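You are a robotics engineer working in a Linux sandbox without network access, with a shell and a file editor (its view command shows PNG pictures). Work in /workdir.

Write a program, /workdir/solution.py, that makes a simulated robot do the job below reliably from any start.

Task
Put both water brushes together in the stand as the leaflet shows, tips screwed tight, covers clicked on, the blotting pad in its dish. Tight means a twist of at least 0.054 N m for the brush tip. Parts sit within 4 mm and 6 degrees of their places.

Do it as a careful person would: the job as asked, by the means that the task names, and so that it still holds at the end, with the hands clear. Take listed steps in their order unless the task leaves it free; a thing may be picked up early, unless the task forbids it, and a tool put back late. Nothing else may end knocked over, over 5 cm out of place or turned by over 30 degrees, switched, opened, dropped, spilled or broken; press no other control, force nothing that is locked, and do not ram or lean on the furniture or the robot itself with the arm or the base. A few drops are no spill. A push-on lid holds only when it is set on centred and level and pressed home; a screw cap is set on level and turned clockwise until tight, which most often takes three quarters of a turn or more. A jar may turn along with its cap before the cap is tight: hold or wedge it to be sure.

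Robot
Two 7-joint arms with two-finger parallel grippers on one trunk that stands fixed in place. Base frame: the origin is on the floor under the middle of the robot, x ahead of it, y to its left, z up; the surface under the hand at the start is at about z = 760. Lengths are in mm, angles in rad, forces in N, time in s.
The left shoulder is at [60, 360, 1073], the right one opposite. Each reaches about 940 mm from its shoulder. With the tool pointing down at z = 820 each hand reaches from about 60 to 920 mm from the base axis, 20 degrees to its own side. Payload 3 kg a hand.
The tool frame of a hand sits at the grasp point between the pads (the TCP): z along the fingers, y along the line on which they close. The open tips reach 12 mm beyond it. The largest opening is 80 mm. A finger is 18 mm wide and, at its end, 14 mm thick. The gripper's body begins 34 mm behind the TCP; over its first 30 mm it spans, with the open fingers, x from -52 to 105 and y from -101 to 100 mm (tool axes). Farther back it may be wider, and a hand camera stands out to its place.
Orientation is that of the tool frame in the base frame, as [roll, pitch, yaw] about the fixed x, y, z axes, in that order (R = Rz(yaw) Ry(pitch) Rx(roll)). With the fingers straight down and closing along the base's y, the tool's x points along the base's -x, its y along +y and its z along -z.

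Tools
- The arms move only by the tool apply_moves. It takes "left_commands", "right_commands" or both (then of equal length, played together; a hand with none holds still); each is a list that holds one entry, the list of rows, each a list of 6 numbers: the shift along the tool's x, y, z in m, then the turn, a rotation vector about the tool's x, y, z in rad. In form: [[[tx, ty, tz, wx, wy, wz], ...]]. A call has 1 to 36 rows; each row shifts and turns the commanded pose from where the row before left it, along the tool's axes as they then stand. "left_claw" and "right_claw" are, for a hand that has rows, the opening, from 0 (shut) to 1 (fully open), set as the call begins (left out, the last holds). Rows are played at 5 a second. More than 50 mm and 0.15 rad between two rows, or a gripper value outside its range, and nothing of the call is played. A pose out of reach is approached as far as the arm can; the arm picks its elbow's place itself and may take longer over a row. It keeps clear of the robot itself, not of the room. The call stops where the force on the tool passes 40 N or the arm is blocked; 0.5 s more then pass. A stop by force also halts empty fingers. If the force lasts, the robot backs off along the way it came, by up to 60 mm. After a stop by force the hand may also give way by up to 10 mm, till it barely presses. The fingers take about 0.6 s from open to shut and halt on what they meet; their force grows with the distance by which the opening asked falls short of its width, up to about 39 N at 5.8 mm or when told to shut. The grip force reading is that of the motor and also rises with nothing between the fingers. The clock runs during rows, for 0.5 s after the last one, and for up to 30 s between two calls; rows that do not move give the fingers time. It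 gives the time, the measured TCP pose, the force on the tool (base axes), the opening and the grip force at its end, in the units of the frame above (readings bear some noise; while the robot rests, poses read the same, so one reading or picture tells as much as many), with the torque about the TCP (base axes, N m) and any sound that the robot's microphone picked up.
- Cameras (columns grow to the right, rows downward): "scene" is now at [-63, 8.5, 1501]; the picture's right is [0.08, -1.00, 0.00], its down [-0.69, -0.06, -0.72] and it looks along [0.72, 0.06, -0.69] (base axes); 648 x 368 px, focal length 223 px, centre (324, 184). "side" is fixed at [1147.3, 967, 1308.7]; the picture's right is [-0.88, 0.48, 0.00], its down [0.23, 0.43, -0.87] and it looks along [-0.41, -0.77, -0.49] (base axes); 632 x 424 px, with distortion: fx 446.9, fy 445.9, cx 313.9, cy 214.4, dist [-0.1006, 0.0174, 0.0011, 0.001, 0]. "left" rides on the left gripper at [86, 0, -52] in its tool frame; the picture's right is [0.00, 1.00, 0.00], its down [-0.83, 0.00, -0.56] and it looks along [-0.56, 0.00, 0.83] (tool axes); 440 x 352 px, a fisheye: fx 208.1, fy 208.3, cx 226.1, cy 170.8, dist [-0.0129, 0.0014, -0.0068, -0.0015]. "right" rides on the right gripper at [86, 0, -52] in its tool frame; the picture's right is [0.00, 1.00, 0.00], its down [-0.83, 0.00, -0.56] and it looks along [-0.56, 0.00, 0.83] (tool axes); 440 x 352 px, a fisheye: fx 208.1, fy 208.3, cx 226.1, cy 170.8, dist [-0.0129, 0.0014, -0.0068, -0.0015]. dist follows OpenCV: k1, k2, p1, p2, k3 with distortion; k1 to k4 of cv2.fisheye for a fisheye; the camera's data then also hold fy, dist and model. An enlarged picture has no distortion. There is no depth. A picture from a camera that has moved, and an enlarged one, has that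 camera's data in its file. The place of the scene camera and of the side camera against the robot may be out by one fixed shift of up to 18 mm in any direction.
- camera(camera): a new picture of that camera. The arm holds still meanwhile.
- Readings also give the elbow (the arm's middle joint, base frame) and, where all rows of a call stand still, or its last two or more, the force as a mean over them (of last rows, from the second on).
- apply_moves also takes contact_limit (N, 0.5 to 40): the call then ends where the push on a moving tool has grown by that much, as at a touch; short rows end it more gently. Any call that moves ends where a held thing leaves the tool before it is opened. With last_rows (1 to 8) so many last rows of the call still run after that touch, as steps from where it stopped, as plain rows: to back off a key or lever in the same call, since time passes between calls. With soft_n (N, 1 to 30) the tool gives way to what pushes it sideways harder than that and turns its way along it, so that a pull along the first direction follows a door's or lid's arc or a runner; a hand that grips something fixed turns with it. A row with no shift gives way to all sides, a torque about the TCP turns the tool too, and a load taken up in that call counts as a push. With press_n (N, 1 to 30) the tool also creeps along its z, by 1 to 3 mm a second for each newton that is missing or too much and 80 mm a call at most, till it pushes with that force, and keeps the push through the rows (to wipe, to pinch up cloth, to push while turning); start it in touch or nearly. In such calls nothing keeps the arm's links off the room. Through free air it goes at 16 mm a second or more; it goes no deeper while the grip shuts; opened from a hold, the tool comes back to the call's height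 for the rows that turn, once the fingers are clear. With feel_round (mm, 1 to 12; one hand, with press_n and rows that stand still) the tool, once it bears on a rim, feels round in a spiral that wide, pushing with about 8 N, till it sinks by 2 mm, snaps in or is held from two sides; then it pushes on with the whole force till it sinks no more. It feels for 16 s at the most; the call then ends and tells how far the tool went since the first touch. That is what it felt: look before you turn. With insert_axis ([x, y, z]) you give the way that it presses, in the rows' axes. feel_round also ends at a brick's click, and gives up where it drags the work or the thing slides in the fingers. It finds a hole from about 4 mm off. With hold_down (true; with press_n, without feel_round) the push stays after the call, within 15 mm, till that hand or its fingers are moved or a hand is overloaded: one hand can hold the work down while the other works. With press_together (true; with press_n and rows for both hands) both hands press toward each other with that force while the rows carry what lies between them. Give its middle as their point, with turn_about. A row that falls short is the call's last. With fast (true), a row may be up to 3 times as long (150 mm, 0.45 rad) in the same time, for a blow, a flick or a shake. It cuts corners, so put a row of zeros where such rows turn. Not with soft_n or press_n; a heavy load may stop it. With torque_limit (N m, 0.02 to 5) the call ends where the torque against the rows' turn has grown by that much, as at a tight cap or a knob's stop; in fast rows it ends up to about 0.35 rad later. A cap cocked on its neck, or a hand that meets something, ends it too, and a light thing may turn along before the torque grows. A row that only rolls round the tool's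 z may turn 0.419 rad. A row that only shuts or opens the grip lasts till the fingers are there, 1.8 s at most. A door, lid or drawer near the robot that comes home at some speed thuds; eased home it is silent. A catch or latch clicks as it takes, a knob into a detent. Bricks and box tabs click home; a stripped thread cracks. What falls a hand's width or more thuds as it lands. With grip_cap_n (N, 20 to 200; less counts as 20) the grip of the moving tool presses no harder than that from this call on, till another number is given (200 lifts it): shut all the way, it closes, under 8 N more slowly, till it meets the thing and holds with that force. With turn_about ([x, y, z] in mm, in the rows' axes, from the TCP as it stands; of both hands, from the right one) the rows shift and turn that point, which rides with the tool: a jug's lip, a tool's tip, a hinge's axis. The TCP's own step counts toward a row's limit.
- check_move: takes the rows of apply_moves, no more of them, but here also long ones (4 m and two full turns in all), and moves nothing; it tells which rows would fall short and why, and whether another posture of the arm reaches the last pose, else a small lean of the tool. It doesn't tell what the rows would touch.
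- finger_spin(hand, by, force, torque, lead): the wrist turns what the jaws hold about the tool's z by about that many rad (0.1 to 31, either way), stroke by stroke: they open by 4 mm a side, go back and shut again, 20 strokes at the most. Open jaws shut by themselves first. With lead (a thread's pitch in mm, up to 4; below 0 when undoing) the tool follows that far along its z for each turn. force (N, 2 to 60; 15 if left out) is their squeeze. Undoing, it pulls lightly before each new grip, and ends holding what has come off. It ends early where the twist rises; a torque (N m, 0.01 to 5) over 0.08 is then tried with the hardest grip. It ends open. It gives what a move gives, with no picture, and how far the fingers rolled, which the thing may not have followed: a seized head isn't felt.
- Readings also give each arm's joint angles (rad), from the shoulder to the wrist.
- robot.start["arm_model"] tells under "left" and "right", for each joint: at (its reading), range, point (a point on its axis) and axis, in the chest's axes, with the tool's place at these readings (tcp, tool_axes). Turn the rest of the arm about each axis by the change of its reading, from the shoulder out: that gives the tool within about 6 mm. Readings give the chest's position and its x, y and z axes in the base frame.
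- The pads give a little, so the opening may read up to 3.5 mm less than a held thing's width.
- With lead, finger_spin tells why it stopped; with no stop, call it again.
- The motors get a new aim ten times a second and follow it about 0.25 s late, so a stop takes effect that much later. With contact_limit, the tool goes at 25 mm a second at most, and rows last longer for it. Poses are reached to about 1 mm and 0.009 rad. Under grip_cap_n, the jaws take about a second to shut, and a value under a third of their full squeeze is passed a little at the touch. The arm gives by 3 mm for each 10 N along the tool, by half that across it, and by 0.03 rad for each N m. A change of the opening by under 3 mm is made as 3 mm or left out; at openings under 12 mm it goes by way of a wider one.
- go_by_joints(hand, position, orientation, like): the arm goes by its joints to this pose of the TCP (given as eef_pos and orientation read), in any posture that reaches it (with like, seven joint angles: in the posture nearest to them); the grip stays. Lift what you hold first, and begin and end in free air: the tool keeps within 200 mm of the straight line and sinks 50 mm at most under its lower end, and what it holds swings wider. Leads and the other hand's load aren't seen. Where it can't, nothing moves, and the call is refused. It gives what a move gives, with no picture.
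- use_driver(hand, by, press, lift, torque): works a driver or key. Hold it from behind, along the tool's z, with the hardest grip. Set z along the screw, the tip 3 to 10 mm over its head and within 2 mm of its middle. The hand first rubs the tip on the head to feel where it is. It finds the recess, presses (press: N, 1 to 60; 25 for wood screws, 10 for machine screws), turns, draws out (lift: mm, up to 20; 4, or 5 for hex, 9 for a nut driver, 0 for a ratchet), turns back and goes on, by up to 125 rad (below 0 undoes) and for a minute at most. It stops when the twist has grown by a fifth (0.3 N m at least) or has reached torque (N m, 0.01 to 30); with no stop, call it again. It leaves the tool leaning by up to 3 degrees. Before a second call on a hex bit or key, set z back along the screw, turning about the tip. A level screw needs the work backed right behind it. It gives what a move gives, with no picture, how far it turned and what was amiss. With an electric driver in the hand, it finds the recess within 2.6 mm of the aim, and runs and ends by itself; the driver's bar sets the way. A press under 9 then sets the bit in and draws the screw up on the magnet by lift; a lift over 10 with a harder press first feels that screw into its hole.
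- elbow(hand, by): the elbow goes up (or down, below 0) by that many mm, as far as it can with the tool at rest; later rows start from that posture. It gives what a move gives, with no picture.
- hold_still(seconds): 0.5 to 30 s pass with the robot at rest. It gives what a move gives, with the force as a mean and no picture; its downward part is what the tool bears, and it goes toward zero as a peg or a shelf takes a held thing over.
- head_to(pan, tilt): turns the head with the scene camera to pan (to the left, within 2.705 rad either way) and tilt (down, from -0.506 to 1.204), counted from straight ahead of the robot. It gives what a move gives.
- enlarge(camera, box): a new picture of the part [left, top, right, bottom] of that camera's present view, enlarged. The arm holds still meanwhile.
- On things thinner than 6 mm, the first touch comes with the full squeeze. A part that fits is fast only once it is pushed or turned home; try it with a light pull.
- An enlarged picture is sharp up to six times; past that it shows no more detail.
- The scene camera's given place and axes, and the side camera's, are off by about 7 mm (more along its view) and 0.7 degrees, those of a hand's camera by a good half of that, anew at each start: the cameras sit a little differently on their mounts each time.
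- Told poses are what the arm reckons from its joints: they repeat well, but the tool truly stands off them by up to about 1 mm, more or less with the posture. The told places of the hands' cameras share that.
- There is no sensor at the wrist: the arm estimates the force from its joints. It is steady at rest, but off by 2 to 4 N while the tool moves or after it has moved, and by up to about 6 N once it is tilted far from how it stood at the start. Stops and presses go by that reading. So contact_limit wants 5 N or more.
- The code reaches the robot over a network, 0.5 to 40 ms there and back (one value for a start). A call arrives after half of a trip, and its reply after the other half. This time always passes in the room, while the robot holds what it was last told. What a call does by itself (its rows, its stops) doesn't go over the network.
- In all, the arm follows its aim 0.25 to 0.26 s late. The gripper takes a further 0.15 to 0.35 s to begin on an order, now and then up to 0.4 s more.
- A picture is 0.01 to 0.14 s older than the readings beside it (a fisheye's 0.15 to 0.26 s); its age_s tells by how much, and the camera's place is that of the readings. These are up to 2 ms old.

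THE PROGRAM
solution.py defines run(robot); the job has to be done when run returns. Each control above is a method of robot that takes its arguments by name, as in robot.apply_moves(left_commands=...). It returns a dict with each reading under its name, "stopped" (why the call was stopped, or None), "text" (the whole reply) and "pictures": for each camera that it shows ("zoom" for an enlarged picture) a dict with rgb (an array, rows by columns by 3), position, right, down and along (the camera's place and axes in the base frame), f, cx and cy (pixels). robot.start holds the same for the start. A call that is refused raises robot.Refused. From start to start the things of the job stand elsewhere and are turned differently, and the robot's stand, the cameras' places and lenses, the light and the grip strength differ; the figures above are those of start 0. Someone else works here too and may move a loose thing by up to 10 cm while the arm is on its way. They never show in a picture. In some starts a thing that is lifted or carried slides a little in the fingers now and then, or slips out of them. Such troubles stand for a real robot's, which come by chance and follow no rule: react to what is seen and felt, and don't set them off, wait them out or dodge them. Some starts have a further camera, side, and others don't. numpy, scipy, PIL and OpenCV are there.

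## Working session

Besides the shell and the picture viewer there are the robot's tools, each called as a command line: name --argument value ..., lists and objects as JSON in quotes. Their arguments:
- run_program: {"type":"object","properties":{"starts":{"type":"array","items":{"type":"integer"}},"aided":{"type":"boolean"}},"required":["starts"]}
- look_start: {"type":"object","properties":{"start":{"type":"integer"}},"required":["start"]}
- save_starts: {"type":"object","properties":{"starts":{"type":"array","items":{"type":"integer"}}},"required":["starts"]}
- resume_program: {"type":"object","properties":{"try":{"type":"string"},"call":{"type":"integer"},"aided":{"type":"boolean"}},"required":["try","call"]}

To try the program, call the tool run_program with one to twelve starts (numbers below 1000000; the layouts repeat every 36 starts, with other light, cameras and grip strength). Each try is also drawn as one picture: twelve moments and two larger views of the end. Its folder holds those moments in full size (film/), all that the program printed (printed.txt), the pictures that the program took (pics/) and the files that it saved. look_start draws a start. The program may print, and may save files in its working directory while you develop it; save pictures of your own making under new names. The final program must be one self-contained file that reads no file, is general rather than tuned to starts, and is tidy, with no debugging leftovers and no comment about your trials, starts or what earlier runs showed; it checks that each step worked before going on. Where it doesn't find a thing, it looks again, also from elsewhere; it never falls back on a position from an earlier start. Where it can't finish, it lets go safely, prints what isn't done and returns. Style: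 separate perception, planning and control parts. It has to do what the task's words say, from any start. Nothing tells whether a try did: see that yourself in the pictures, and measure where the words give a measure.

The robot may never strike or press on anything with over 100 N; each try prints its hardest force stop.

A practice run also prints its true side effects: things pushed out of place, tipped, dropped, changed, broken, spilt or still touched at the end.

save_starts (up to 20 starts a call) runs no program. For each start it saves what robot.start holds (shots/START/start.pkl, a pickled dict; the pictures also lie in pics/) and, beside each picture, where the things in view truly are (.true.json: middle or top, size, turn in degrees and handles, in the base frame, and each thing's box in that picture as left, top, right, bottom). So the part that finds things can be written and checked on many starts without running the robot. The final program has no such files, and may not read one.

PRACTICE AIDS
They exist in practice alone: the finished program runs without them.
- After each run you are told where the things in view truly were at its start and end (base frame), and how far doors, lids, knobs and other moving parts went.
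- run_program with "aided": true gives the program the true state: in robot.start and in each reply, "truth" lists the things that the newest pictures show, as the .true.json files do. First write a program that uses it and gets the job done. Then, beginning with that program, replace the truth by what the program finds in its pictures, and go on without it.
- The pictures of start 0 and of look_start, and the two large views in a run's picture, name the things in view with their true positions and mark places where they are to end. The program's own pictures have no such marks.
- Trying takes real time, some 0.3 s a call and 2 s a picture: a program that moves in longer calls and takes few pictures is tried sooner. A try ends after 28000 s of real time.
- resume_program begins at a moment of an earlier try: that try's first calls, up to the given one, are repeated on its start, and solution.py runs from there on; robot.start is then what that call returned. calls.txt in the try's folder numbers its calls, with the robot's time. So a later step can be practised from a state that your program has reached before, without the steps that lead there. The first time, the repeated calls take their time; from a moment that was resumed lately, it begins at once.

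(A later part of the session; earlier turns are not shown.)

```bash
cd /workdir && sed -n 1,470p dev/src/f_task.py
```

```text
# ======================================================================================
# The job
# ======================================================================================

# The camera's bearing, its lean from upright and the hand's heading in degrees, and the distance.
CALIBRATION_VIEWS = ((0, 20, 0, 330), (0, 45, 0, 150), (60, 25, 80, 190), (0, 8, 170, 160), (-60, 25, -80, 260))

# In N m: the 0.054 that makes a tip tight, with a margin for the error of the wrist's reading.
TIGHTENING_TWIST = 0.09


def slanting(bearing, lean):
    """The direction of a look from a bearing that leans from straight down."""
    return -level(bearing) * math.sin(lean) - Z * math.cos(lean)


@dataclass
class Hold:
    """A part in a hand, with its pose in the tool frame."""
    arm: Arm
    part: Part
    offset: np.ndarray
    width: float

    @property
    def frame(self):
        return self.arm.tool @ self.offset

    def points(self):
        return transform(self.offset, self.part.shape.skin())

    def lost(self):
        return self.arm.opening < self.width - 5.5


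class Bench:
    """What is known of the bench, and the ways to look at it and to move over it."""

    ARM_SPACING = 15.0

    def __init__(self, robot):
        self.link = Link(robot)
        self.arms = [Arm(self.link, side) for side in ('left', 'right')]
        self.chains = [arm.planner.chain for arm in self.arms]
        self.stand = self.board = self.leaflet = self.hold = None
        self.tried_grasps, self.tried_views = [], []
        self.head_shift, self.head_balance = np.zeros(3), None
        self.parts = [Part(PAD, 'magenta'), *(Part(BARREL, colour) for colour in HOLES),
                      *(Part(TIPS[colour], colour) for colour in HOLES), *(Part(COVER, colour) for colour in HOLES)]

    def part(self, colour, kind):
        return next(part for part in self.parts if (part.colour, part.kind) == (colour, kind))

    def others(self, *without):
        """The parts that are known to lie or stand somewhere."""
        held = self.hold.part if self.hold else None
        return [part for part in self.parts if part.frame is not None and part is not held and part not in without]

    def below(self, part):
        """The parts in the stand on which a part goes."""
        return [other for other in self.others(part) if other.seated and other.colour == part.colour]

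    def screens(self, *without):
        """The things that may hide a part."""
        boxes = stand_boxes(self.stand) + leaflet_boxes(self.leaflet)
        return boxes + [box for part in self.others(*without) for box in part.shape.boxes(part.frame)]

    def boxes(self, *without):
        """Everything that the arms have to keep clear of."""
        if self.leaflet is None:
            return [Box.spanning(np.eye(4), (400, -900, 0), (1400, 900, TABLE_HEIGHT + 200))]
        return bench_boxes(self.board) + self.screens(*without)

    def other(self, arm):
        return self.arms[arm is self.arms[0]]

    def arms_near(self, point):
        return sorted(self.arms, key=lambda arm: np.linalg.norm(arm.planner.chain.shoulder - point))

    # Moving

    def surroundings(self, arm):
        """Everything that an arm has to keep clear of, the other arm and its load included."""
        other = self.other(arm)
        boxes = other.boxes()
        if self.hold and self.hold.arm is other:
            boxes += self.hold.part.shape.boxes(self.hold.frame)
        return self.boxes() + [box.grown(self.ARM_SPACING) for box in boxes]

    def travel(self, arm, postures, goal=None, alone=True):
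        """Swings an arm to the first of some postures to which there is a clear way; tells whether it could."""
        if alone:
            self.rest(self.other(arm))
        load = self.hold.points() if self.hold and self.hold.arm is arm else None
        boxes = self.surroundings(arm)
        for joints in postures:
            for direct in (True, False):
                route = arm.planner.route(arm.joints, joints, arm.opening, load, boxes, direct)
                if route is None:
                    break
                *steps, _ = arm.planner.steps([arm.joints, *route])
                if all(arm.swing(step) for step in steps) and arm.swing(joints, goal):
                    return True
        return False

    def go(self, arm, postures, goal=None, alone=True):
        if not self.travel(arm, postures, goal, alone):
            raise Trouble(f'the {arm.side} arm has no clear way')

    def rest(self, *arms):
        """Takes arms out of the way, in the order in which they can pass each other."""
        arms = [arm for arm in arms if np.abs(arm.joints - arm.planner.rest).max() > 0.3]
        for arm in [arm for arm in arms if not self.travel(arm, [arm.planner.rest], alone=False)]:
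            self.go(arm, [arm.planner.rest], alone=False)

    def aim_camera(self, arm, target, direction, distances, heading=None, without=(), beside=None):
        """Brings a hand's camera to where it sees a target along a direction; tells whether it could.

        With a heading, the camera's side of the hand points as nearly that way as it can.
        With beside, the boxes that the other arm is going to fill, that arm stays where it is.
        """
        alone, screens = beside is None, self.screens(*without)
        boxes = self.boxes() if alone else self.surroundings(arm) + [box.grown(self.ARM_SPACING) for box in beside]
        for distance in distances:
            if any(box.hides(target - direction * distance, target[None] + Z)[0] for box in screens):
                continue
            options = []
            for goal in viewing_poses(arm.mount, target, direction, distance):
                if goal[2, 2] < -0.45 and arm.planner.hand_gap(goal, FULL_OPENING, boxes) > 18:
                    astray = 0 if heading is None else 4 * angle_between(goal[:3, 0] * (1, 1, 0), level(heading))
                    options += [(cost + astray, joints, goal)
                                for cost, joints in arm.planner.postures(goal, boxes, arm.joints)[:1]]
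            options.sort(key=lambda option: option[0])
            if any(self.travel(arm, [joints], goal, alone) for _, joints, goal in options[:3]):
                return True
        return False

    # Looking

    def head_view(self, target, width):
        """An enlarged picture from the head, this many mm wide at the target."""
        self.rest(*self.arms)
        lens = self.link.robot.start['pictures']['scene']
        offset = target - lens['position']
        self.link.call('head_to', pan=heading_of(offset), tilt=math.atan2(-offset[2], np.linalg.norm(offset[:2])))
        self.link.call('hold_still', seconds=0.5)
        size = np.array(lens['rgb'].shape[1::-1])
        half = np.minimum(size / size[0] * lens['f'] * width / 2 / np.linalg.norm(offset), size / 2)
        box = [int(value) for value in (*(size / 2 - half), *(size / 2 + half))]
        view = View(self.link.call('enlarge', camera='scene', box=box)['pictures']['zoom'], balance=self.head_balance)
        view.frame = shifted(view.frame, self.head_shift)
        return view

    def get_bearings(self):
        """Finds the stand and the leaflet with the head, then measures the stand with each hand."""
        for x, y in ((700, 0), (700, 250), (700, -250), (500, 0)):
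            around = pose((x, y, TABLE_HEIGHT + STAND_TO_TABLE))
            view = self.head_view(around[:3, 3], 800)
            score, seen = spot_stand(view, around, 260)
            if score > 0.65:
                break
        else:
            raise Trouble('the stand was not found')
        self.stand = self.board = seen
        self.head_balance = white_balance([view], seen)
        self.leaflet = spot_leaflet(self.head_view(transform(seen, (-40, 260, 40)), 750), seen)
        for arm in self.arms:
            self.calibrate(arm)
        self.head_shift = self.stand[:3, 3] - seen[:3, 3]
        self.leaflet = shifted(self.leaflet, self.head_shift)
        self.measure_leaflet()

    def measure_leaflet(self):
        """Looks at the leaflet's right end from before and from behind its sheet."""
        arm, views = self.arms[1], []
        for bearings in ((-135, -150, -115), (-60, -75, -90)):
            target = transform(self.leaflet, (80, -12, 70))
            if any(self.aim_camera(arm, target, slanting(bearing * DEG, 42 * DEG), (300, 360)) for bearing in bearings):
                views.append(arm.look(transform(self.leaflet, corners((-15, -15, 0), (205, 15, 200)))))
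        fit = fit_leaflet(views, self.leaflet)
        if fit.support > 0.55:
            self.leaflet = fit.frame

    def calibrate(self, arm):
        """Looks at the stand from several sides, to learn where it is and how the hand's camera sits."""
        home = heading_of(arm.planner.chain.shoulder - self.stand[:3, 3])
        for further in (0, 40):
            views, guess = [], self.stand
            for side, lean, heading, distance in CALIBRATION_VIEWS:
                if self.aim_camera(arm, transform(guess, (0, -20, 0)), slanting(home + side * DEG, lean * DEG),
                                   distance + further + np.array([0, 40]), home + heading * DEG):
                    margin = 8 if views else 30
                    views.append(arm.look(transform(guess, corners((-36 - margin, -100 - margin, -5),
                                                                   (36 + margin, 50 + margin, 0)))))
                    score, seen = spot_stand(views[0], self.stand, 40)
                    guess = seen if score > 0.6 else guess
            fit = fit_mount(views, guess)
            if fit.support > 0.6:
                self.stand = self.board = fit.frame
                arm.correction, arm.balance = arm.correction @ fit.correction, white_balance(views, fit.frame)
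                return
        raise Trouble(f'the {arm.side} camera did not find the stand')

    def follow_stand(self, frame, tolerance):
        """Takes a new pose of the stand down if it has been moved; tells whether it has."""
        distance, angle = difference(frame, self.stand)
        if distance < tolerance and angle < tolerance * 0.7 * DEG:
            return False
        self.stand = frame
        for part in self.parts:
            if part.seated:
                part.frame = place_of(part, frame)
        return True

    def track_stand(self, view):
        """Looks for the stand in a wide view; tells whether it has been moved."""
        score, seen = spot_stand(view, self.stand, 130)
        if score < 0.5:
            return False
        seated = [box for part in self.parts if part.seated for box in part.shape.boxes(place_of(part, seen))]
        fit = fit_stand([view], seen, seated, spread=(3, 3, 0, 0, 0, 0.05), reaches=(5, 3, 2))
        return fit.support > 0.55 and self.follow_stand(fit.frame, 5)

    def note(self, view, parts, low, high):
        """Takes down where a wide view shows loose parts, if that is not where they were."""
        known = [part for part in self.others(*parts) if part.seated or part.sure] + labels(self.stand)
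        found = spot_parts(view, parts, self.board @ pose(-Z * STAND_TO_BOARD), low, high, known,
                           stand_boxes(self.stand) + leaflet_boxes(self.leaflet))
        known += [Part(part.shape, part.colour, frame) for part, frame in found.items()]
        missing = [part for part in parts if part not in found]
        found |= spot_parts(view, missing, self.stand, (-70, -150), (70, 90), known, [])
        for part, frame in found.items():
            hub = transform(frame, part.shape.hub)
            if part.frame is None or np.linalg.norm(np.cross(part.hub - hub, unit(hub - view.eye))) > 9:
                part.frame, part.sure = frame, False

    def survey(self):
        """Looks over the bench with the head."""
        view = self.head_view(transform(self.board, (-10, -30, -STAND_TO_BOARD)), 800)
        self.track_stand(view)
        self.note(view, [part for part in self.parts if not part.seated], (-200, -410), (220, 340))

    def search(self, part):
        """Looks for a part from above with the hands, first near the stand and then further out."""
        for x, y in ((20, -20), (20, 130), (20, -190), (-100, 60), (-100, -140), (160, 60), (160, -140),
                     (0, -380), (170, 260), (170, -360), (300, 0), (0, -560)):
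            target = transform(self.board, (x, y, 0))
            for arm in self.arms_near(target):
                home = heading_of(arm.planner.chain.shoulder - target)
                slants = [slanting(home, lean * DEG) for lean in (5, 25, 45)]
                if any(self.aim_camera(arm, target, slant, (260, 330), home) for slant in slants):
                    view = arm.look(target + corners((-120, -120, -35), (120, 120, -35)))
                    loose = [other for other in self.parts if other.colour == part.colour and not other.seated]
                    self.note(view, [other for other in loose if other is part or not other.sure],
                              (x - 170, y - 170), (x + 170, y + 170))
                    break
            if part.frame is not None and self.inspect(part):
                return
        raise Trouble(f'the {part.name} was not found')

    def inspect(self, part):
        """Measures a loose part from two sides; forgets its place if it is not there."""
        axis = heading_of(part.frame[:3, 0 if part.shape is PAD else 2])
        views = []
        for arm in self.arms_near(part.hub):
            home = heading_of(arm.planner.chain.shoulder - part.hub)
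            slants = [slanting(axis + bearing * DEG, lean * DEG) for lean in (32, 16)
                      for bearing in (40, -40, 140, -140, 0, 180)]
            slants += [slanting(home, lean * DEG) for lean in (5, 25, 45)]
            while slants and len(views) < 2:
                taken = [unit(part.hub - view.eye) for view in views]
                slants = [slant for slant in slants if all(angle_between(slant, other) > 25 * DEG for other in taken)]
                slants.sort(key=lambda slant: sum(slant @ other for other in taken) if taken
                            else slant @ level(home) + 2 * abs(slant[2] + 0.85))
                if slants and self.aim_camera(arm, part.hub, slants.pop(0), (190, 250, 320), without=[part]):
                    views.append(arm.look(part.extent(12 if part.sure else 24)))
            if views:
                break
        others = [other for other in self.others(part) if other.sure or np.linalg.norm(other.hub - part.hub) > 15]
        screens = [box for other in others if other.sure for box in other.shape.boxes(other.frame)]
        part.frame = measure_lying(views, part, others, stand_boxes(self.stand) + leaflet_boxes(self.leaflet) + screens)
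        part.sure = part.frame is not None
        return part.sure

    def locate(self, part):
        """Finds out exactly where a loose part and its neighbours are now."""
        at_dish = part.shape is PAD and part.sure and stand_boxes(self.stand)[1].distance(part.hub) < 20
        if at_dish and self.inspect(part):
            return
        for _ in range(2):
            self.survey()
            if part.frame is not None and self.inspect(part):
                break
        else:
            self.search(part)
        for other in self.others(part):
            if not other.sure and np.linalg.norm(other.hub - part.hub) < 45 + other.shape.length / 2:
                rough = other.frame
                if not self.inspect(other):
                    other.frame = rough

    def misplaced(self, arm, parts):
        """Which seated parts a hand's camera does not see in their places, each with its pose if it shows."""
        outline = transform(self.stand, corners((-42, -115, -16), (42, 58, 0)))
        view = arm.look(np.vstack([outline, *(part.extent(6) for part in parts)]))
        view.screens += hand_boxes(self.other(arm).tool, self.other(arm).opening)
        seated = [box for part in self.others() if part.seated for box in part.shape.boxes(part.frame)]
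        stand = fit_stand([view], self.stand, seated, spread=(3, 3, 0, 0, 0, 0.03), reaches=(12, 8, 5, 3, 2))
        if stand.support < 0.45:
            self.track_stand(view)
            return dict.fromkeys(parts)
        self.follow_stand(stand.frame, 2.5)
        wrong = {}
        for part in parts:
            place, below = place_of(part, stand.frame), self.below(part)
            spread = (2, 2, 2, 0.08, 0.08, 0.04) if part.shape is PAD else (0.8, 0.8, 2, 0.02, 0.02, 0)
            fit = fit_part([view], part, place, spread, below + labels(self.stand), self.screens(part, *below))
            distance = np.linalg.norm(transform(fit.frame, part.shape.middle) - transform(place, part.shape.middle))
            if not fit.credible or distance > 3.5 or angle_between(fit.frame[:3, 2], Z) > 6 * DEG:
                wrong[part] = fit.frame if fit.credible else None
        return wrong

    def confirm(self, parts, watcher=None):
        """Makes sure that parts sit in their places; those that no look shows there count as loose again."""
        wrong = self.misplaced(watcher, parts) if watcher else dict.fromkeys(parts)
        for bearing in (165, 215, 125):
            if not wrong:
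                return
            target = transform(self.stand, (0, -20, 40))
            slants = [slanting(heading_of(self.stand[:3, 0]) + bearing * DEG, lean * DEG) for lean in (45, 30)]
            for arm, slant in itertools.product(self.arms_near(target - 100 * slants[0]), slants):
                if self.aim_camera(arm, target, slant, (270, 340), without=self.parts):
                    wrong = self.misplaced(arm, list(wrong))
                    break
        for part, frame in wrong.items():
            if frame is None or part.shape is PAD:
                part.frame, part.sure, part.seated = frame, frame is not None, False
            part.fastened = False
        if wrong:
            raise Trouble(f'the {next(iter(wrong)).name} is not in its place')

    def post_watcher(self, mouth, outlook, above):
        """Brings the free hand's camera to where it sees the seat, and the held part above it, from the side."""
        hold = self.hold
        watcher, part = self.other(hold.arm), hold.part
        below = self.below(part)
        drops = {'tip': (0, 10, 20, 30), 'cover': (25, 35, 45, 55)}.get(part.kind, (-1,))
        seat = mouth + np.vstack([section(10, 10, -drop, count=6) for drop in drops])
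        ends = np.vstack([section(10, 10, height, count=6) for height in (0, part.shape.length)])
        sights = [(marks, self.screens(*below) + hand_boxes(tool, hold.width)[:1])
                  for marks, tool in ((seat, outlook), (transform(above @ hold.offset, ends), above))]
        target = (mouth + 2 * sights[1][0].mean(axis=0)) / 3
        home = heading_of(watcher.planner.chain.shoulder - target)
        options = []
        for bearing, lean in itertools.product(np.arange(0, 360, 15) * DEG, (62 * DEG, 50 * DEG, 38 * DEG)):
            direction = slanting(bearing, lean)
            across = abs(direction @ hold.arm.tool[:3, 1])
            hidden = max(np.any([box.hides(target - 250 * direction, marks) for box in screens], axis=0).mean()
                         for marks, screens in sights)
            if across > 0.45 and hidden < 0.55:
                tries = sum(other is part and angle_between(direction, tried) < 20 * DEG
                            for other, tried in self.tried_views)
                options.append((3 * hidden - across - 0.3 * math.cos(bearing - home) + 0.6 * tries, direction))
        options.sort(key=lambda option: option[0])
        reserved = [Box(shifted(box.frame, (above - outlook)[:3, 3] * share), box.half, box.rounding)
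                    for box in hold.arm.boxes() for share in (Z, 1)]
        for _, direction in options[:16]:
            if self.aim_camera(watcher, target, direction, (230, 300), without=below, beside=reserved):
                self.tried_views.append((part, direction))
                return watcher
        return None

    def look_in_hand(self, views):
        """Measures how the held part sits in the fingers."""
        hold, tool = self.hold, self.hold.arm.tool
        part, guess = hold.part, hold.frame
        if part.shape is PAD:
            guess = max((guess @ symmetry for symmetry in symmetries(PAD)),
                        key=lambda frame: frame[:3, 1] @ tool[:3, 1] - frame[:3, 2] @ tool[:3, 2])
            spread = (3, 0.6, 3, 0.01, 0.1, 0.01)
        else:
            if part.shape.round:
                guess = pose(guess[:3, 3], axes(guess[:3, 2], np.cross(tool[:3, 1], guess[:3, 2])))
            spread = np.array([2.5, 0.6, 4, 0.01, 0.1, 0])
            if abs(guess[:3, 1] @ tool[:3, 1]) < 0.5:
                spread = spread[[1, 0, 2, 4, 3, 5]]
        pivot = Z * transform(inverse(guess), tool[:3, 3])[2]
        fit = fit_part(views, part, guess, spread, self.others() + labels(self.stand), pivot=pivot)
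        if not fit.credible:
            raise Trouble(f'the {part.name} cannot be made out in the fingers')
        hold.offset = nearest_twin(inverse(tool) @ fit.frame, hold.offset, part.shape)


@dataclass
class Reach:
    """How an arm gets to a grasp: the shifts from it on the way in, and the postures at the first of them.

    With a push, the fingers do not close but move the part that far.
    """
    arm: Arm
    grasp: Grasp
    way: list
    postures: list
    cost: float
    push: np.ndarray = None


class Job(Bench):
    """The steps of the leaflet."""

    # Taking and shifting

    def reaches(self, part, grasp, boxes, push=None):
        """How each arm can get to a grasp, and on from it by a push. One that has been tried costs more."""
        tool = part.frame @ inverse(grasp.offset)
        way = way_in(self.arms[0].planner, tool, grasp, part, boxes)
        for arm in self.arms_near(part.hub) if way else ():
            shifts = [*way, np.zeros(3)] + ([] if push is None else [push])
            entries = arm.planner.entry([shifted(tool, shift) for shift in shifts], boxes, arm.planner.ready)
            if entries:
                tries = sum(alike(tool, tried) for tried in self.tried_grasps)
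                cost = grasp.cost + 0.5 * entries[0][0] + len(way) - 1 + 2 * tries
                yield Reach(arm, grasp, way, [joints for _, joints in entries], cost, push)

    def choose_grasp(self, part, for_seating, extra=(), without=()):
        """The best reach for a part that an arm can make, or None."""
        present = self.boxes(part, *without)
        boxes, options = present + list(extra), []
        for grasp in itertools.islice(clear_grasps(part, boxes, for_seating, self.chains), 400):
            if options and (len(options) > 5 or grasp.cost > min(option.cost for option in options) - 1.5):
                break
            for reach in self.reaches(part, grasp, boxes):
                if not for_seating:
                    options.append(reach)
                elif len(reach.way) == 1:
                    held = centred(grasp.offset, part.shape, grasp.width)
                    for cost, _, _ in seatings(reach.arm.planner, part, held, grasp.width, self.stand, present,
                                               reach.postures[0], spare=1.5)[:1]:
                        options.append(replace(reach, cost=reach.cost + 0.5 * cost))
        return min(options, key=lambda option: option.cost, default=None)

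    def choose_shove(self, part):
        """The best push of a rod to where it can be grasped, or half of the way there; or None."""
        boxes, options = self.boxes(part), []
        leeway = Leeway(boxes, part.hub, 210)
        for end, way, frame in shove_ways(part, self.board, boxes):
            for share in (1, 0.5):
                push = way * share
                grasps = itertools.islice(clear_shoves(part, end, push, leeway, self.chains), 12)
                reach = next((reach for grasp in grasps for reach in self.reaches(part, grasp, boxes, push)), None)
                if reach:
                    after = self.choose_grasp(Part(part.shape, part.colour, frame), False, without=[part])
                    if after:
                        effort = np.linalg.norm(way) / 60 + difference(frame, part.frame)[1] / (8 * DEG) + 4 / share
                        options.append(replace(reach, cost=0.4 * reach.cost + effort + after.cost))
                    break
        return min(options, key=lambda option: option.cost, default=None)

    def last_look(self, arm, part):
        """Measures a part from where the hand hovers over it; gives the move from its former pose."""
        view = arm.look(part.extent(10))
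        spread = (1.5, 1.5, 0.3, 0.01, 0.01, 0.05) if part.shape is PAD else (0.3, 2, 1.5, 0.06, 0.01, 0)
        guess = upright_frame(part) if part.shape.round else part.frame
        fit = fit_part([view], part, guess, spread, self.others(part), self.screens(part), part.shape.hub)
        change = fit.frame @ inverse(guess)
        if not fit.credible or np.linalg.norm(transform(change, part.hub) - part.hub) > 4:
            part.sure = False
            raise Trouble(f'the {part.name} is no longer where it was')
        part.frame = change @ part.frame
        if part.shape is COVER and open_at_foot([view], part.frame, self.screens(part)) < -0.5:
```

```bash
cd /workdir && sed -n 470,900p dev/src/f_task.py
```

```text
        if part.shape is COVER and open_at_foot([view], part.frame, self.screens(part)) < -0.5:
            part.frame = end_for_end(part.frame, COVER)
            raise Trouble(f'the {part.name} lies the other way round')
        return change

    def close_on(self, arm, part, grasp, tool):
        """Lowers the open fingers round a part and shuts them. For a shallow grasp they feel for the floor."""
        arm.settle(shifted(tool, Z * 22), 0.5)
        part.sure = False
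        shallow = grasp.bite < SURE_BITE
        if arm.touch(shifted(tool, Z * 3)) or arm.touch(shifted(tool, Z * -2.5 * shallow), step=0.8):
            if arm.tool[2, 3] - tool[2, 3] > min(2.5, grasp.bite + 0.7):
                raise Trouble(f'the fingers met something on their way to the {part.name}')
            arm.move(shifted(arm.tool, Z * (0.3 if shallow else 1.0)))
        arm.grip(0, grip_cap_n=25 if part.shape is PAD else 200)
        hold = Hold(arm, part, centred(inverse(arm.tool) @ part.frame, part.shape, grasp.width), grasp.width)
        if hold.lost() or arm.opening > grasp.width + 2:
            arm.grip(grasp.opening)
            raise Trouble(f'the fingers did not close on the {part.name}')
        self.hold = hold

    @contextlib.contextmanager
    def hovering(self, part, reach):
        """Brings a hand over a part, and afterwards back the same way. Gives the tool's pose at the part."""
        arm, tool = reach.arm, part.frame @ inverse(reach.grasp.offset)
        self.tried_grasps.append(tool.copy())
        arm.grip(reach.grasp.opening, grip_cap_n=200)
        self.go(arm, reach.postures, shifted(tool, reach.way[0]))
        passed = reach.way[:1]
        try:
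            for shift in reach.way[1:]:
                arm.move(shifted(tool, shift), step=12)
                passed.append(shift)
            yield tool
        finally:
            for shift in reversed(passed):
                arm.move(shifted(tool, shift), step=12)

    def take(self, part, reach):
        """Grips a part where a last look shows it."""
        with self.hovering(part, reach) as tool:
            seen = self.last_look(reach.arm, part) @ tool
            tool[:] = shifted(seen, Z * (tool - seen)[2, 3])
            self.close_on(reach.arm, part, reach.grasp, tool)

    def shove(self, part, reach):
        """Pushes a rod along the bench with the back of a finger."""
        arm, way = reach.arm, reach.push
        with self.hovering(part, reach) as tool:
            arm.settle(shifted(tool, Z * 22), 0.5)
            part.sure = False
            if arm.touch(tool, step=1.5):
                if arm.tool[2, 3] - tool[2, 3] > 3:
                    raise Trouble(f'the fingers met something on their way to the {part.name}')
                arm.move(shifted(arm.tool, Z * 1.5))
            start = arm.aim
            arm.touch(shifted(start, way + unit(way) * SHOVE_RUN_UP), step=3)
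            part.frame = shifted(part.frame, (arm.tool - start)[:3, 3] - unit(way) * SHOVE_RUN_UP)
            arm.move(start, step=12)

    def ways_to_lay(self):
        """Free places for the held part, best first: its pose, the tool's, a gap that the hand needs, and postures."""
        hold = self.hold
        arm, part, boxes = hold.arm, hold.part, self.boxes()
        places = resting_places(part, self.board, boxes)[:150]
        for lift, frame in itertools.product((6, 12, 20), places):
            tools = [frame @ symmetry @ inverse(hold.offset) for symmetry in symmetries(part.shape)]
            for tool in sorted(tools, key=lambda tool: tool[2, 2])[:4 if part.shape is PAD else 1]:
                if arm.planner.hand_gap(shifted(tool, Z * lift), hold.width + 12, boxes) > 1:
                    stations = [shifted(tool, Z * HOVER), shifted(tool, Z * (lift - 6))]
                    entries = arm.planner.entry(stations, boxes, arm.joints)
                    if entries:
                        yield frame, tool, lift, [joints for _, joints in entries]

    def lay_down(self):
        """Lays the held part on a free place from which it can be taken for seating."""
        hold = self.hold
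        arm, part = hold.arm, hold.part
        brushes = brush_boxes(self.stand) if part.shape.round else []
        options = []
        for frame, tool, lift, postures in itertools.islice(self.ways_to_lay(), 30):
            reach = self.choose_grasp(Part(part.shape, part.colour, frame), True, brushes)
            options.append((lift / 2 + len(options) / 10 + (reach.cost if reach else 50), frame, tool, lift, postures))
            if len(options) > 2 and min(option[0] for option in options) < 9:
                break
        for _, frame, tool, lift, postures in sorted(options, key=lambda option: option[0]):
            if self.travel(arm, postures, shifted(tool, Z * HOVER)):
                arm.move(shifted(tool, Z * (lift + 6)))
                arm.touch(shifted(tool, Z * -4), force=6, step=1.0)
                arm.grip(hold.width + 12)
                part.frame, self.hold = frame, None
                arm.move(shifted(arm.tool, Z * HOVER), step=12)
                return
        raise Trouble(f'there is no place to lay the {part.name}')

    def set_down(self):
        """Lowers the held part onto whatever is below it, and lets go."""
        hold = self.hold
        arm = hold.arm
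        arm.touch(shifted(arm.tool, Z * (TABLE_HEIGHT - arm.tool[2, 3])), force=6)
        arm.grip(hold.width + 12)
        hold.part.frame, self.hold = None, None
        arm.move(shifted(arm.tool, Z * HOVER), step=12)

    def free_hand(self):
        if self.hold:
            try:
                self.lay_down()
            except Trouble:
                self.recover()
                if self.hold:
                    self.set_down()

    def in_the_way(self, part):
        """A loose neighbour that keeps the hands from a part and can itself be taken, or None."""
        near = sorted((other for other in self.others(part) if not other.seated),
                      key=lambda other: np.linalg.norm(other.hub - part.hub))
        near = [other for other in near if np.linalg.norm(other.hub - part.hub) < 130]
        for group in [[other] for other in near] + [near] * (len(near) > 1):
            if self.choose_grasp(part, False, without=group):
                for other in group:
                    if self.choose_grasp(other, False):
                        return other
        return None

    def shift(self, part):
        """Brings a located part that lies badly to a better place, or else clears its side."""
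        reach = self.choose_grasp(part, for_seating=False)
        if reach is None and (neighbour := self.in_the_way(part)):
            part = neighbour
            self.locate(part)
            reach = self.choose_grasp(part, for_seating=False)
        shove = self.choose_shove(part) if part.shape is not PAD and (reach is None or reach.cost > 14) else None
        if shove and (reach is None or shove.cost < reach.cost):
            self.shove(part, shove)
        elif reach:
            self.take(part, reach)
            self.lay_down()
        else:
            raise Trouble(f'the {part.name} cannot be reached')

    def fetch(self, part):
        """Takes a part in a grasp that is good for seating it, shifting it first where it has to."""
        self.free_hand()
        for _ in range(6):
            self.locate(part)
            reach = self.choose_grasp(part, for_seating=True)
            if reach is not None:
                self.take(part, reach)
                return
            self.shift(part)
        raise Trouble(f'the {part.name} cannot be taken the right way round')

    def make_room(self, part):
        """Shifts a part that the upright brushes would later keep the hand from."""
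        brushes, barrels = brush_boxes(self.stand), [other for other in self.parts if other.shape is BARREL]
        self.free_hand()
        if part.frame is not None and min(box.distance(part.hub + Z * 50) for box in brushes) > 125:
            return
        for _ in range(3):
            self.locate(part)
            for for_seating in (True, False):
                reach = self.choose_grasp(part, for_seating, brushes, barrels)
                if reach and reach.grasp.cost < 7:
                    return
            self.shift(part)

    # Seating

    def look_past_hand(self, arm, points):
        """A view of points near the holding hand, which may hide some of them."""
        hold = self.hold
        if hold.lost():
            raise Trouble(f'the {hold.part.name} slipped out')
        hold.part.frame = hold.frame
        view = arm.look(points)
        if arm is not hold.arm:
            view.screens += hand_boxes(hold.arm.tool, hold.arm.opening)
        return view

    def measure_seat(self, arm):
        """Where a hand's camera sees the seat of the held part; None if it does not."""
        part = self.hold.part
        carried = part.shape.boxes(self.hold.frame)
        if part.kind in ('pad', 'barrel'):
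            low, high = (-112, -10) if part.shape is PAD else (-54, 57)
            view = self.look_past_hand(arm, transform(self.stand, corners((-40, low, -8), (40, high, 0))))
            screens = [box for other in self.others() for box in other.shape.boxes(other.frame)] + carried
            fit = fit_stand([view], self.stand, screens, spread=(3, 3, 0, 0, 0, 0.02), reaches=(12, 8, 5, 3, 2))
            return seat_of(part, fit.frame) if fit.support > 0.45 else None
        below = self.below(part)
        standing = Part(standing_shape(part.colour, part.kind == 'cover'), part.colour, seat_of(below[0], self.stand))
        view = self.look_past_hand(arm, standing.extent(5))
        height = TIP_SET_ON if part.kind == 'tip' else COVER_HOME
        fit = fit_part([view], standing, standing.frame, (1.2, 1.2, 0, 0.006, 0.006, 0.05),
                       [part, *labels(self.stand)], self.screens(*below) + carried, Z * height)
        return pose(transform(fit.frame, Z * height), self.stand[:3, :3]) if fit.credible else None

    def line_up(self, symmetry, watcher):
        """Lines the held part up over its seat, as its own hand and the watcher see both.

        Gives the tool's pose for seating.
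        """
        hold = self.hold
        arm, part = hold.arm, hold.part
        eyes = [arm, watcher] if watcher else [arm]
        outlook, via, *_ = seating_stations(seat_of(part, self.stand) @ symmetry @ inverse(hold.offset), part)
        if difference(arm.tool, outlook)[0] > 10:
            arm.move(via)
        arm.move(outlook)
        seats = [self.measure_seat(eye) for eye in eyes]
        around = self.stand[:3, 3] + corners((-150, -150, 0), (150, 150, 0))
        if seats[-1] is None and self.track_stand(self.look_past_hand(eyes[-1], around)):
            raise Trouble('the stand has been moved')
        if all(seat is None for seat in seats):
            raise Trouble(f'the seat of the {part.name} cannot be made out')
        seats = [seat if seat is not None else next(seen for seen in seats if seen is not None) for seat in seats]
        arm.move(via)
        for _ in range(3):
            before = hold.offset
            arm.settle(seating_stations(seats[0] @ symmetry @ inverse(before), part)[2], 1.0)
            part.frame = hold.frame
            views = [self.look_past_hand(eye, part.extent(7)) for eye in eyes]
            for view, seat in zip(views, seats):
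                view.frame = shifted(view.frame, (seats[0] - seat)[:3, 3])
            self.look_in_hand(views)
            distance, angle = difference(before, hold.offset)
            if distance < 2 and angle < 2 * DEG:
                break
        return seats[0] @ symmetry @ inverse(hold.offset)

    def lower(self, tool, aside):
        """Lowers the held part into its seat; tells whether it went down all the way."""
        arm, kind = self.hold.arm, self.hold.part.kind
        tool = shifted(tool, aside)
        arm.settle(shifted(tool, Z * (ENTRY[kind] + 3)), 0.25)
        if not arm.touch(shifted(tool, Z * 5), step=1.5):
            arm.touch(shifted(tool, Z * -3), step=0.8)
        if self.hold.lost():
            raise Trouble(f'the {self.hold.part.name} slipped out')
        return arm.tool[2, 3] - tool[2, 3] < {'pad': 3.5, 'barrel': 4, 'tip': 2.2, 'cover': 4}[kind]

    def seat(self, part):
        """Takes a part and sets it into its seat."""
        if self.hold is None or self.hold.part is not part:
            self.fetch(part)
        hold = self.hold
        arm = hold.arm
        ways = seatings(arm.planner, part, hold.offset, hold.width, self.stand, self.boxes(), arm.joints)
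        if not ways:
            self.lay_down()
            raise Trouble(f'the {part.name} sat badly in the fingers')
        symmetry = ways[0][1]
        seat = seat_of(part, self.stand)
        stations = seating_stations(seat @ symmetry @ inverse(hold.offset), part)
        self.go(arm, [joints for _, twin, joints in ways if twin is symmetry], stations[0])
        watcher = self.post_watcher(transform(seat, Z * ENTRY[part.kind]), stations[0], stations[2])
        for aside in ((0, 0), (0, 0), (0.9, 0), (-0.9, 0)):
            tool = self.line_up(symmetry, watcher)
            if self.lower(tool, np.array([*aside, 0])):
                break
            arm.move(shifted(arm.tool, Z * (tool[2, 3] + ENTRY[part.kind] + 12 - arm.tool[2, 3])), step=6)
        else:
            self.lay_down()
            raise Trouble(f'the {part.name} would not go into its seat')
        if part.kind == 'cover':
            part.fastened = any(arm.press(force) for force in (16, 24, 30))
        self.let_go(part)
        self.confirm([part], watcher)
        self.rest(self.other(arm))

    def let_go(self, part):
        arm = self.hold.arm
        arm.grip(self.hold.width + (7 if part.kind == 'pad' else 11))
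        part.frame, part.sure, part.seated, part.screwed_turns = seat_of(part, self.stand), True, True, 0.0
        self.hold = None
        away = Z * 50 if part.kind == 'pad' else -arm.tool[:3, 2] * 45 + Z * 10
        arm.move(shifted(arm.tool, away), step=10)

    # Fastening

    def reach_over(self, place, opening):
        """Brings a hand, fingers down, above a point over the brushes; gives the arm and its pose at the point."""
        boxes, options = self.boxes(), []
        for arm in self.arms_near(place):
            for heading in np.arange(0, 360, 45) * DEG:
                tool = pose(place, axes(-Z, level(heading)))
                for cost, joints in arm.planner.entry([shifted(tool, Z * 55), tool], boxes, arm.planner.ready)[:1]:
                    options.append((cost + 2 * abs(joints[6] - arm.planner.ready[6]), arm, tool, joints))
        if not options:
            raise Trouble('no hand reaches over the stand')
        _, arm, tool, joints = min(options, key=lambda option: option[0])
        arm.grip(opening, grip_cap_n=200)
        self.go(arm, [joints], shifted(tool, Z * 55))
        return arm, tool

    def see_seated(self, arm, part, spread):
        """Measures a part on its barrel from where the hand is."""
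        view = arm.look(part.extent(10))
        below = self.below(part)
        screens = self.screens(part, *below)
        return fit_part([view], part, part.frame, spread, below, screens, part.shape.hub)

    @staticmethod
    def spin_tight(arm, tip, lowest):
        """Turns a tip until the twist has stopped the hand twice at the thread's end; tells whether it has.

        Between the rounds the hand goes back over the middle of the hole, no deeper than its lowest pose.
        """
        stops, room = 0, arm.tool[2, 3] - lowest[2, 3]
        for squeeze in [15] * 3 + [25] * 9:
            lead = {'lead': THREAD_PITCH} if room > 0.7 else {}
            rolled, tight = arm.spin(2 * math.pi, force=squeeze, torque=TIGHTENING_TWIST, **lead)
            tip.screwed_turns += rolled / (2 * math.pi)
            stops = stops + 1 if tight and rolled < 0.3 else int(tight)
            room = np.clip(arm.tool[2, 3] - lowest[2, 3], 0, max(0, room))
            arm.move(shifted(lowest, Z * room))
            if stops >= 2 and tip.screwed_turns > 0.75 * THREAD_TURNS:
                return True
        return False

    def screw(self, tip):
        """Screws a tip tight from above, and turns its barrel back to the middle of its play."""
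        grip_height = 26.0
        arm, tool = self.reach_over(transform(seat_of(tip, self.stand), Z * grip_height), 28)
        fit = self.see_seated(arm, tip, (1.5, 1.5, 0.7, 0.01, 0.01, 0))
        if not fit.credible:
            self.confirm([tip])
            raise Trouble(f'the {tip.name} cannot be made out from above')
        lowest = shifted(tool, Z * (TIP_HOME - TIP_SET_ON))
        tool = shifted(tool, (transform(fit.frame, Z * 15) - tool[:3, 3]) * (1, 1, 0))
        arm.settle(shifted(tool, Z * 14))
        if arm.touch(tool, step=1.5):
            arm.move(shifted(arm.tool, Z * 2.5))
        tip.fastened = self.spin_tight(arm, tip, lowest)
        if tip.fastened:
            tip.frame = place_of(tip, self.stand)
            arm.grip(0, grip_cap_n=20)
            arm.move(nudged(arm.tool, [0, 0, 0, 0, 0, -4.5 * DEG]))
        arm.grip(28)
        arm.move(shifted(arm.tool, Z * 55), step=12)
        if not tip.fastened:
            raise Trouble(f'the {tip.name} did not come tight')

    def push_home(self, cover):
        """Presses a cover down with the shut fingers until it clicks."""
        arm, tool = self.reach_over(transform(cover.frame, Z * (COVER.length + FINGER_REACH)), 0)
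        arm.settle(shifted(tool, Z * 15))
        arm.touch(shifted(tool, Z * -4), step=1.0)
        cover.fastened = any(arm.press(force) for force in (22, 30))
        arm.move(shifted(arm.tool, Z * 55), step=12)
        if not cover.fastened:
            raise Trouble(f'the {cover.name} did not click')

    # The order of the work

    def recover(self):
        """Notes a part that has slipped out, and gets a hand that is down among the things clear again."""
        self.link.call('hold_still', seconds=1.5)
        if self.hold and self.hold.lost():
            self.hold.part.frame, self.hold.part.sure, self.hold = None, False, None
        for arm in self.arms:
            if self.leaflet is not None and arm.planner.hand_gap(arm.tool, arm.opening, self.boxes()) < 15:
                roofed = arm.planner.hand_gap(shifted(arm.tool, Z * 50), arm.opening, leaflet_boxes(self.leaflet)) < 5
                arm.aim = arm.tool
                for shift in (Z * 15, Z * 10 - Y * 70) if roofed else (Z * 50,):
                    arm.touch(shifted(arm.tool, shift), force=15, step=5)

    def persist(self, step, *arguments, attempts=6):
        """Tries a step several times; a held part gets a new grasp after every second failure."""
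        for attempt in range(attempts):
            try:
                if attempt:
                    self.recover()
                    if attempt % 2 == 0:
                        self.free_hand()
                return step(*arguments)
            except Trouble as trouble:
                print(f'Setback: {trouble}.')
                if attempt == attempts - 1:
                    raise

    def fit(self, part):
        if not part.seated:
            self.seat(part)
        if part.kind == 'tip' and not part.fastened:
            self.screw(part)
        if part.kind == 'cover' and not part.fastened:
            self.push_home(part)

    def assemble(self):
        """Fits all parts that are not fitted yet, in the leaflet's order, and looks the result over."""
        for part in self.parts:
            if part.kind == 'barrel' and not any(other.seated for other in self.parts[1:]):
                for later in self.parts[3:]:
                    with contextlib.suppress(Trouble):
                        self.persist(self.make_room, later, attempts=3)
            self.persist(self.fit, part)
        self.confirm([part for part in self.parts if part.kind in ('pad', 'cover')])

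    def work(self):
        self.persist(self.get_bearings)
        self.persist(self.survey)
        self.persist(self.assemble, attempts=2)

    def undone(self):
        return [part.name for part in self.parts
                if not part.seated or (part.kind in ('tip', 'cover') and not part.fastened)]

    def finish(self):
        """Lays down what is still held and takes the hands clear."""
        for step in (self.recover, self.free_hand, lambda: self.rest(*self.arms)):
            try:
                step()
            except Trouble as trouble:
                print(f'While clearing up: {trouble}.')


def run(robot):
    job = Job(robot)
    try:
        job.work()
    except Trouble as trouble:
        print(f'Giving up: {trouble}.')
    finally:
        job.finish()
    print(f'Not done: {", ".join(job.undone())}.' if job.undone() else 'Done.')
```

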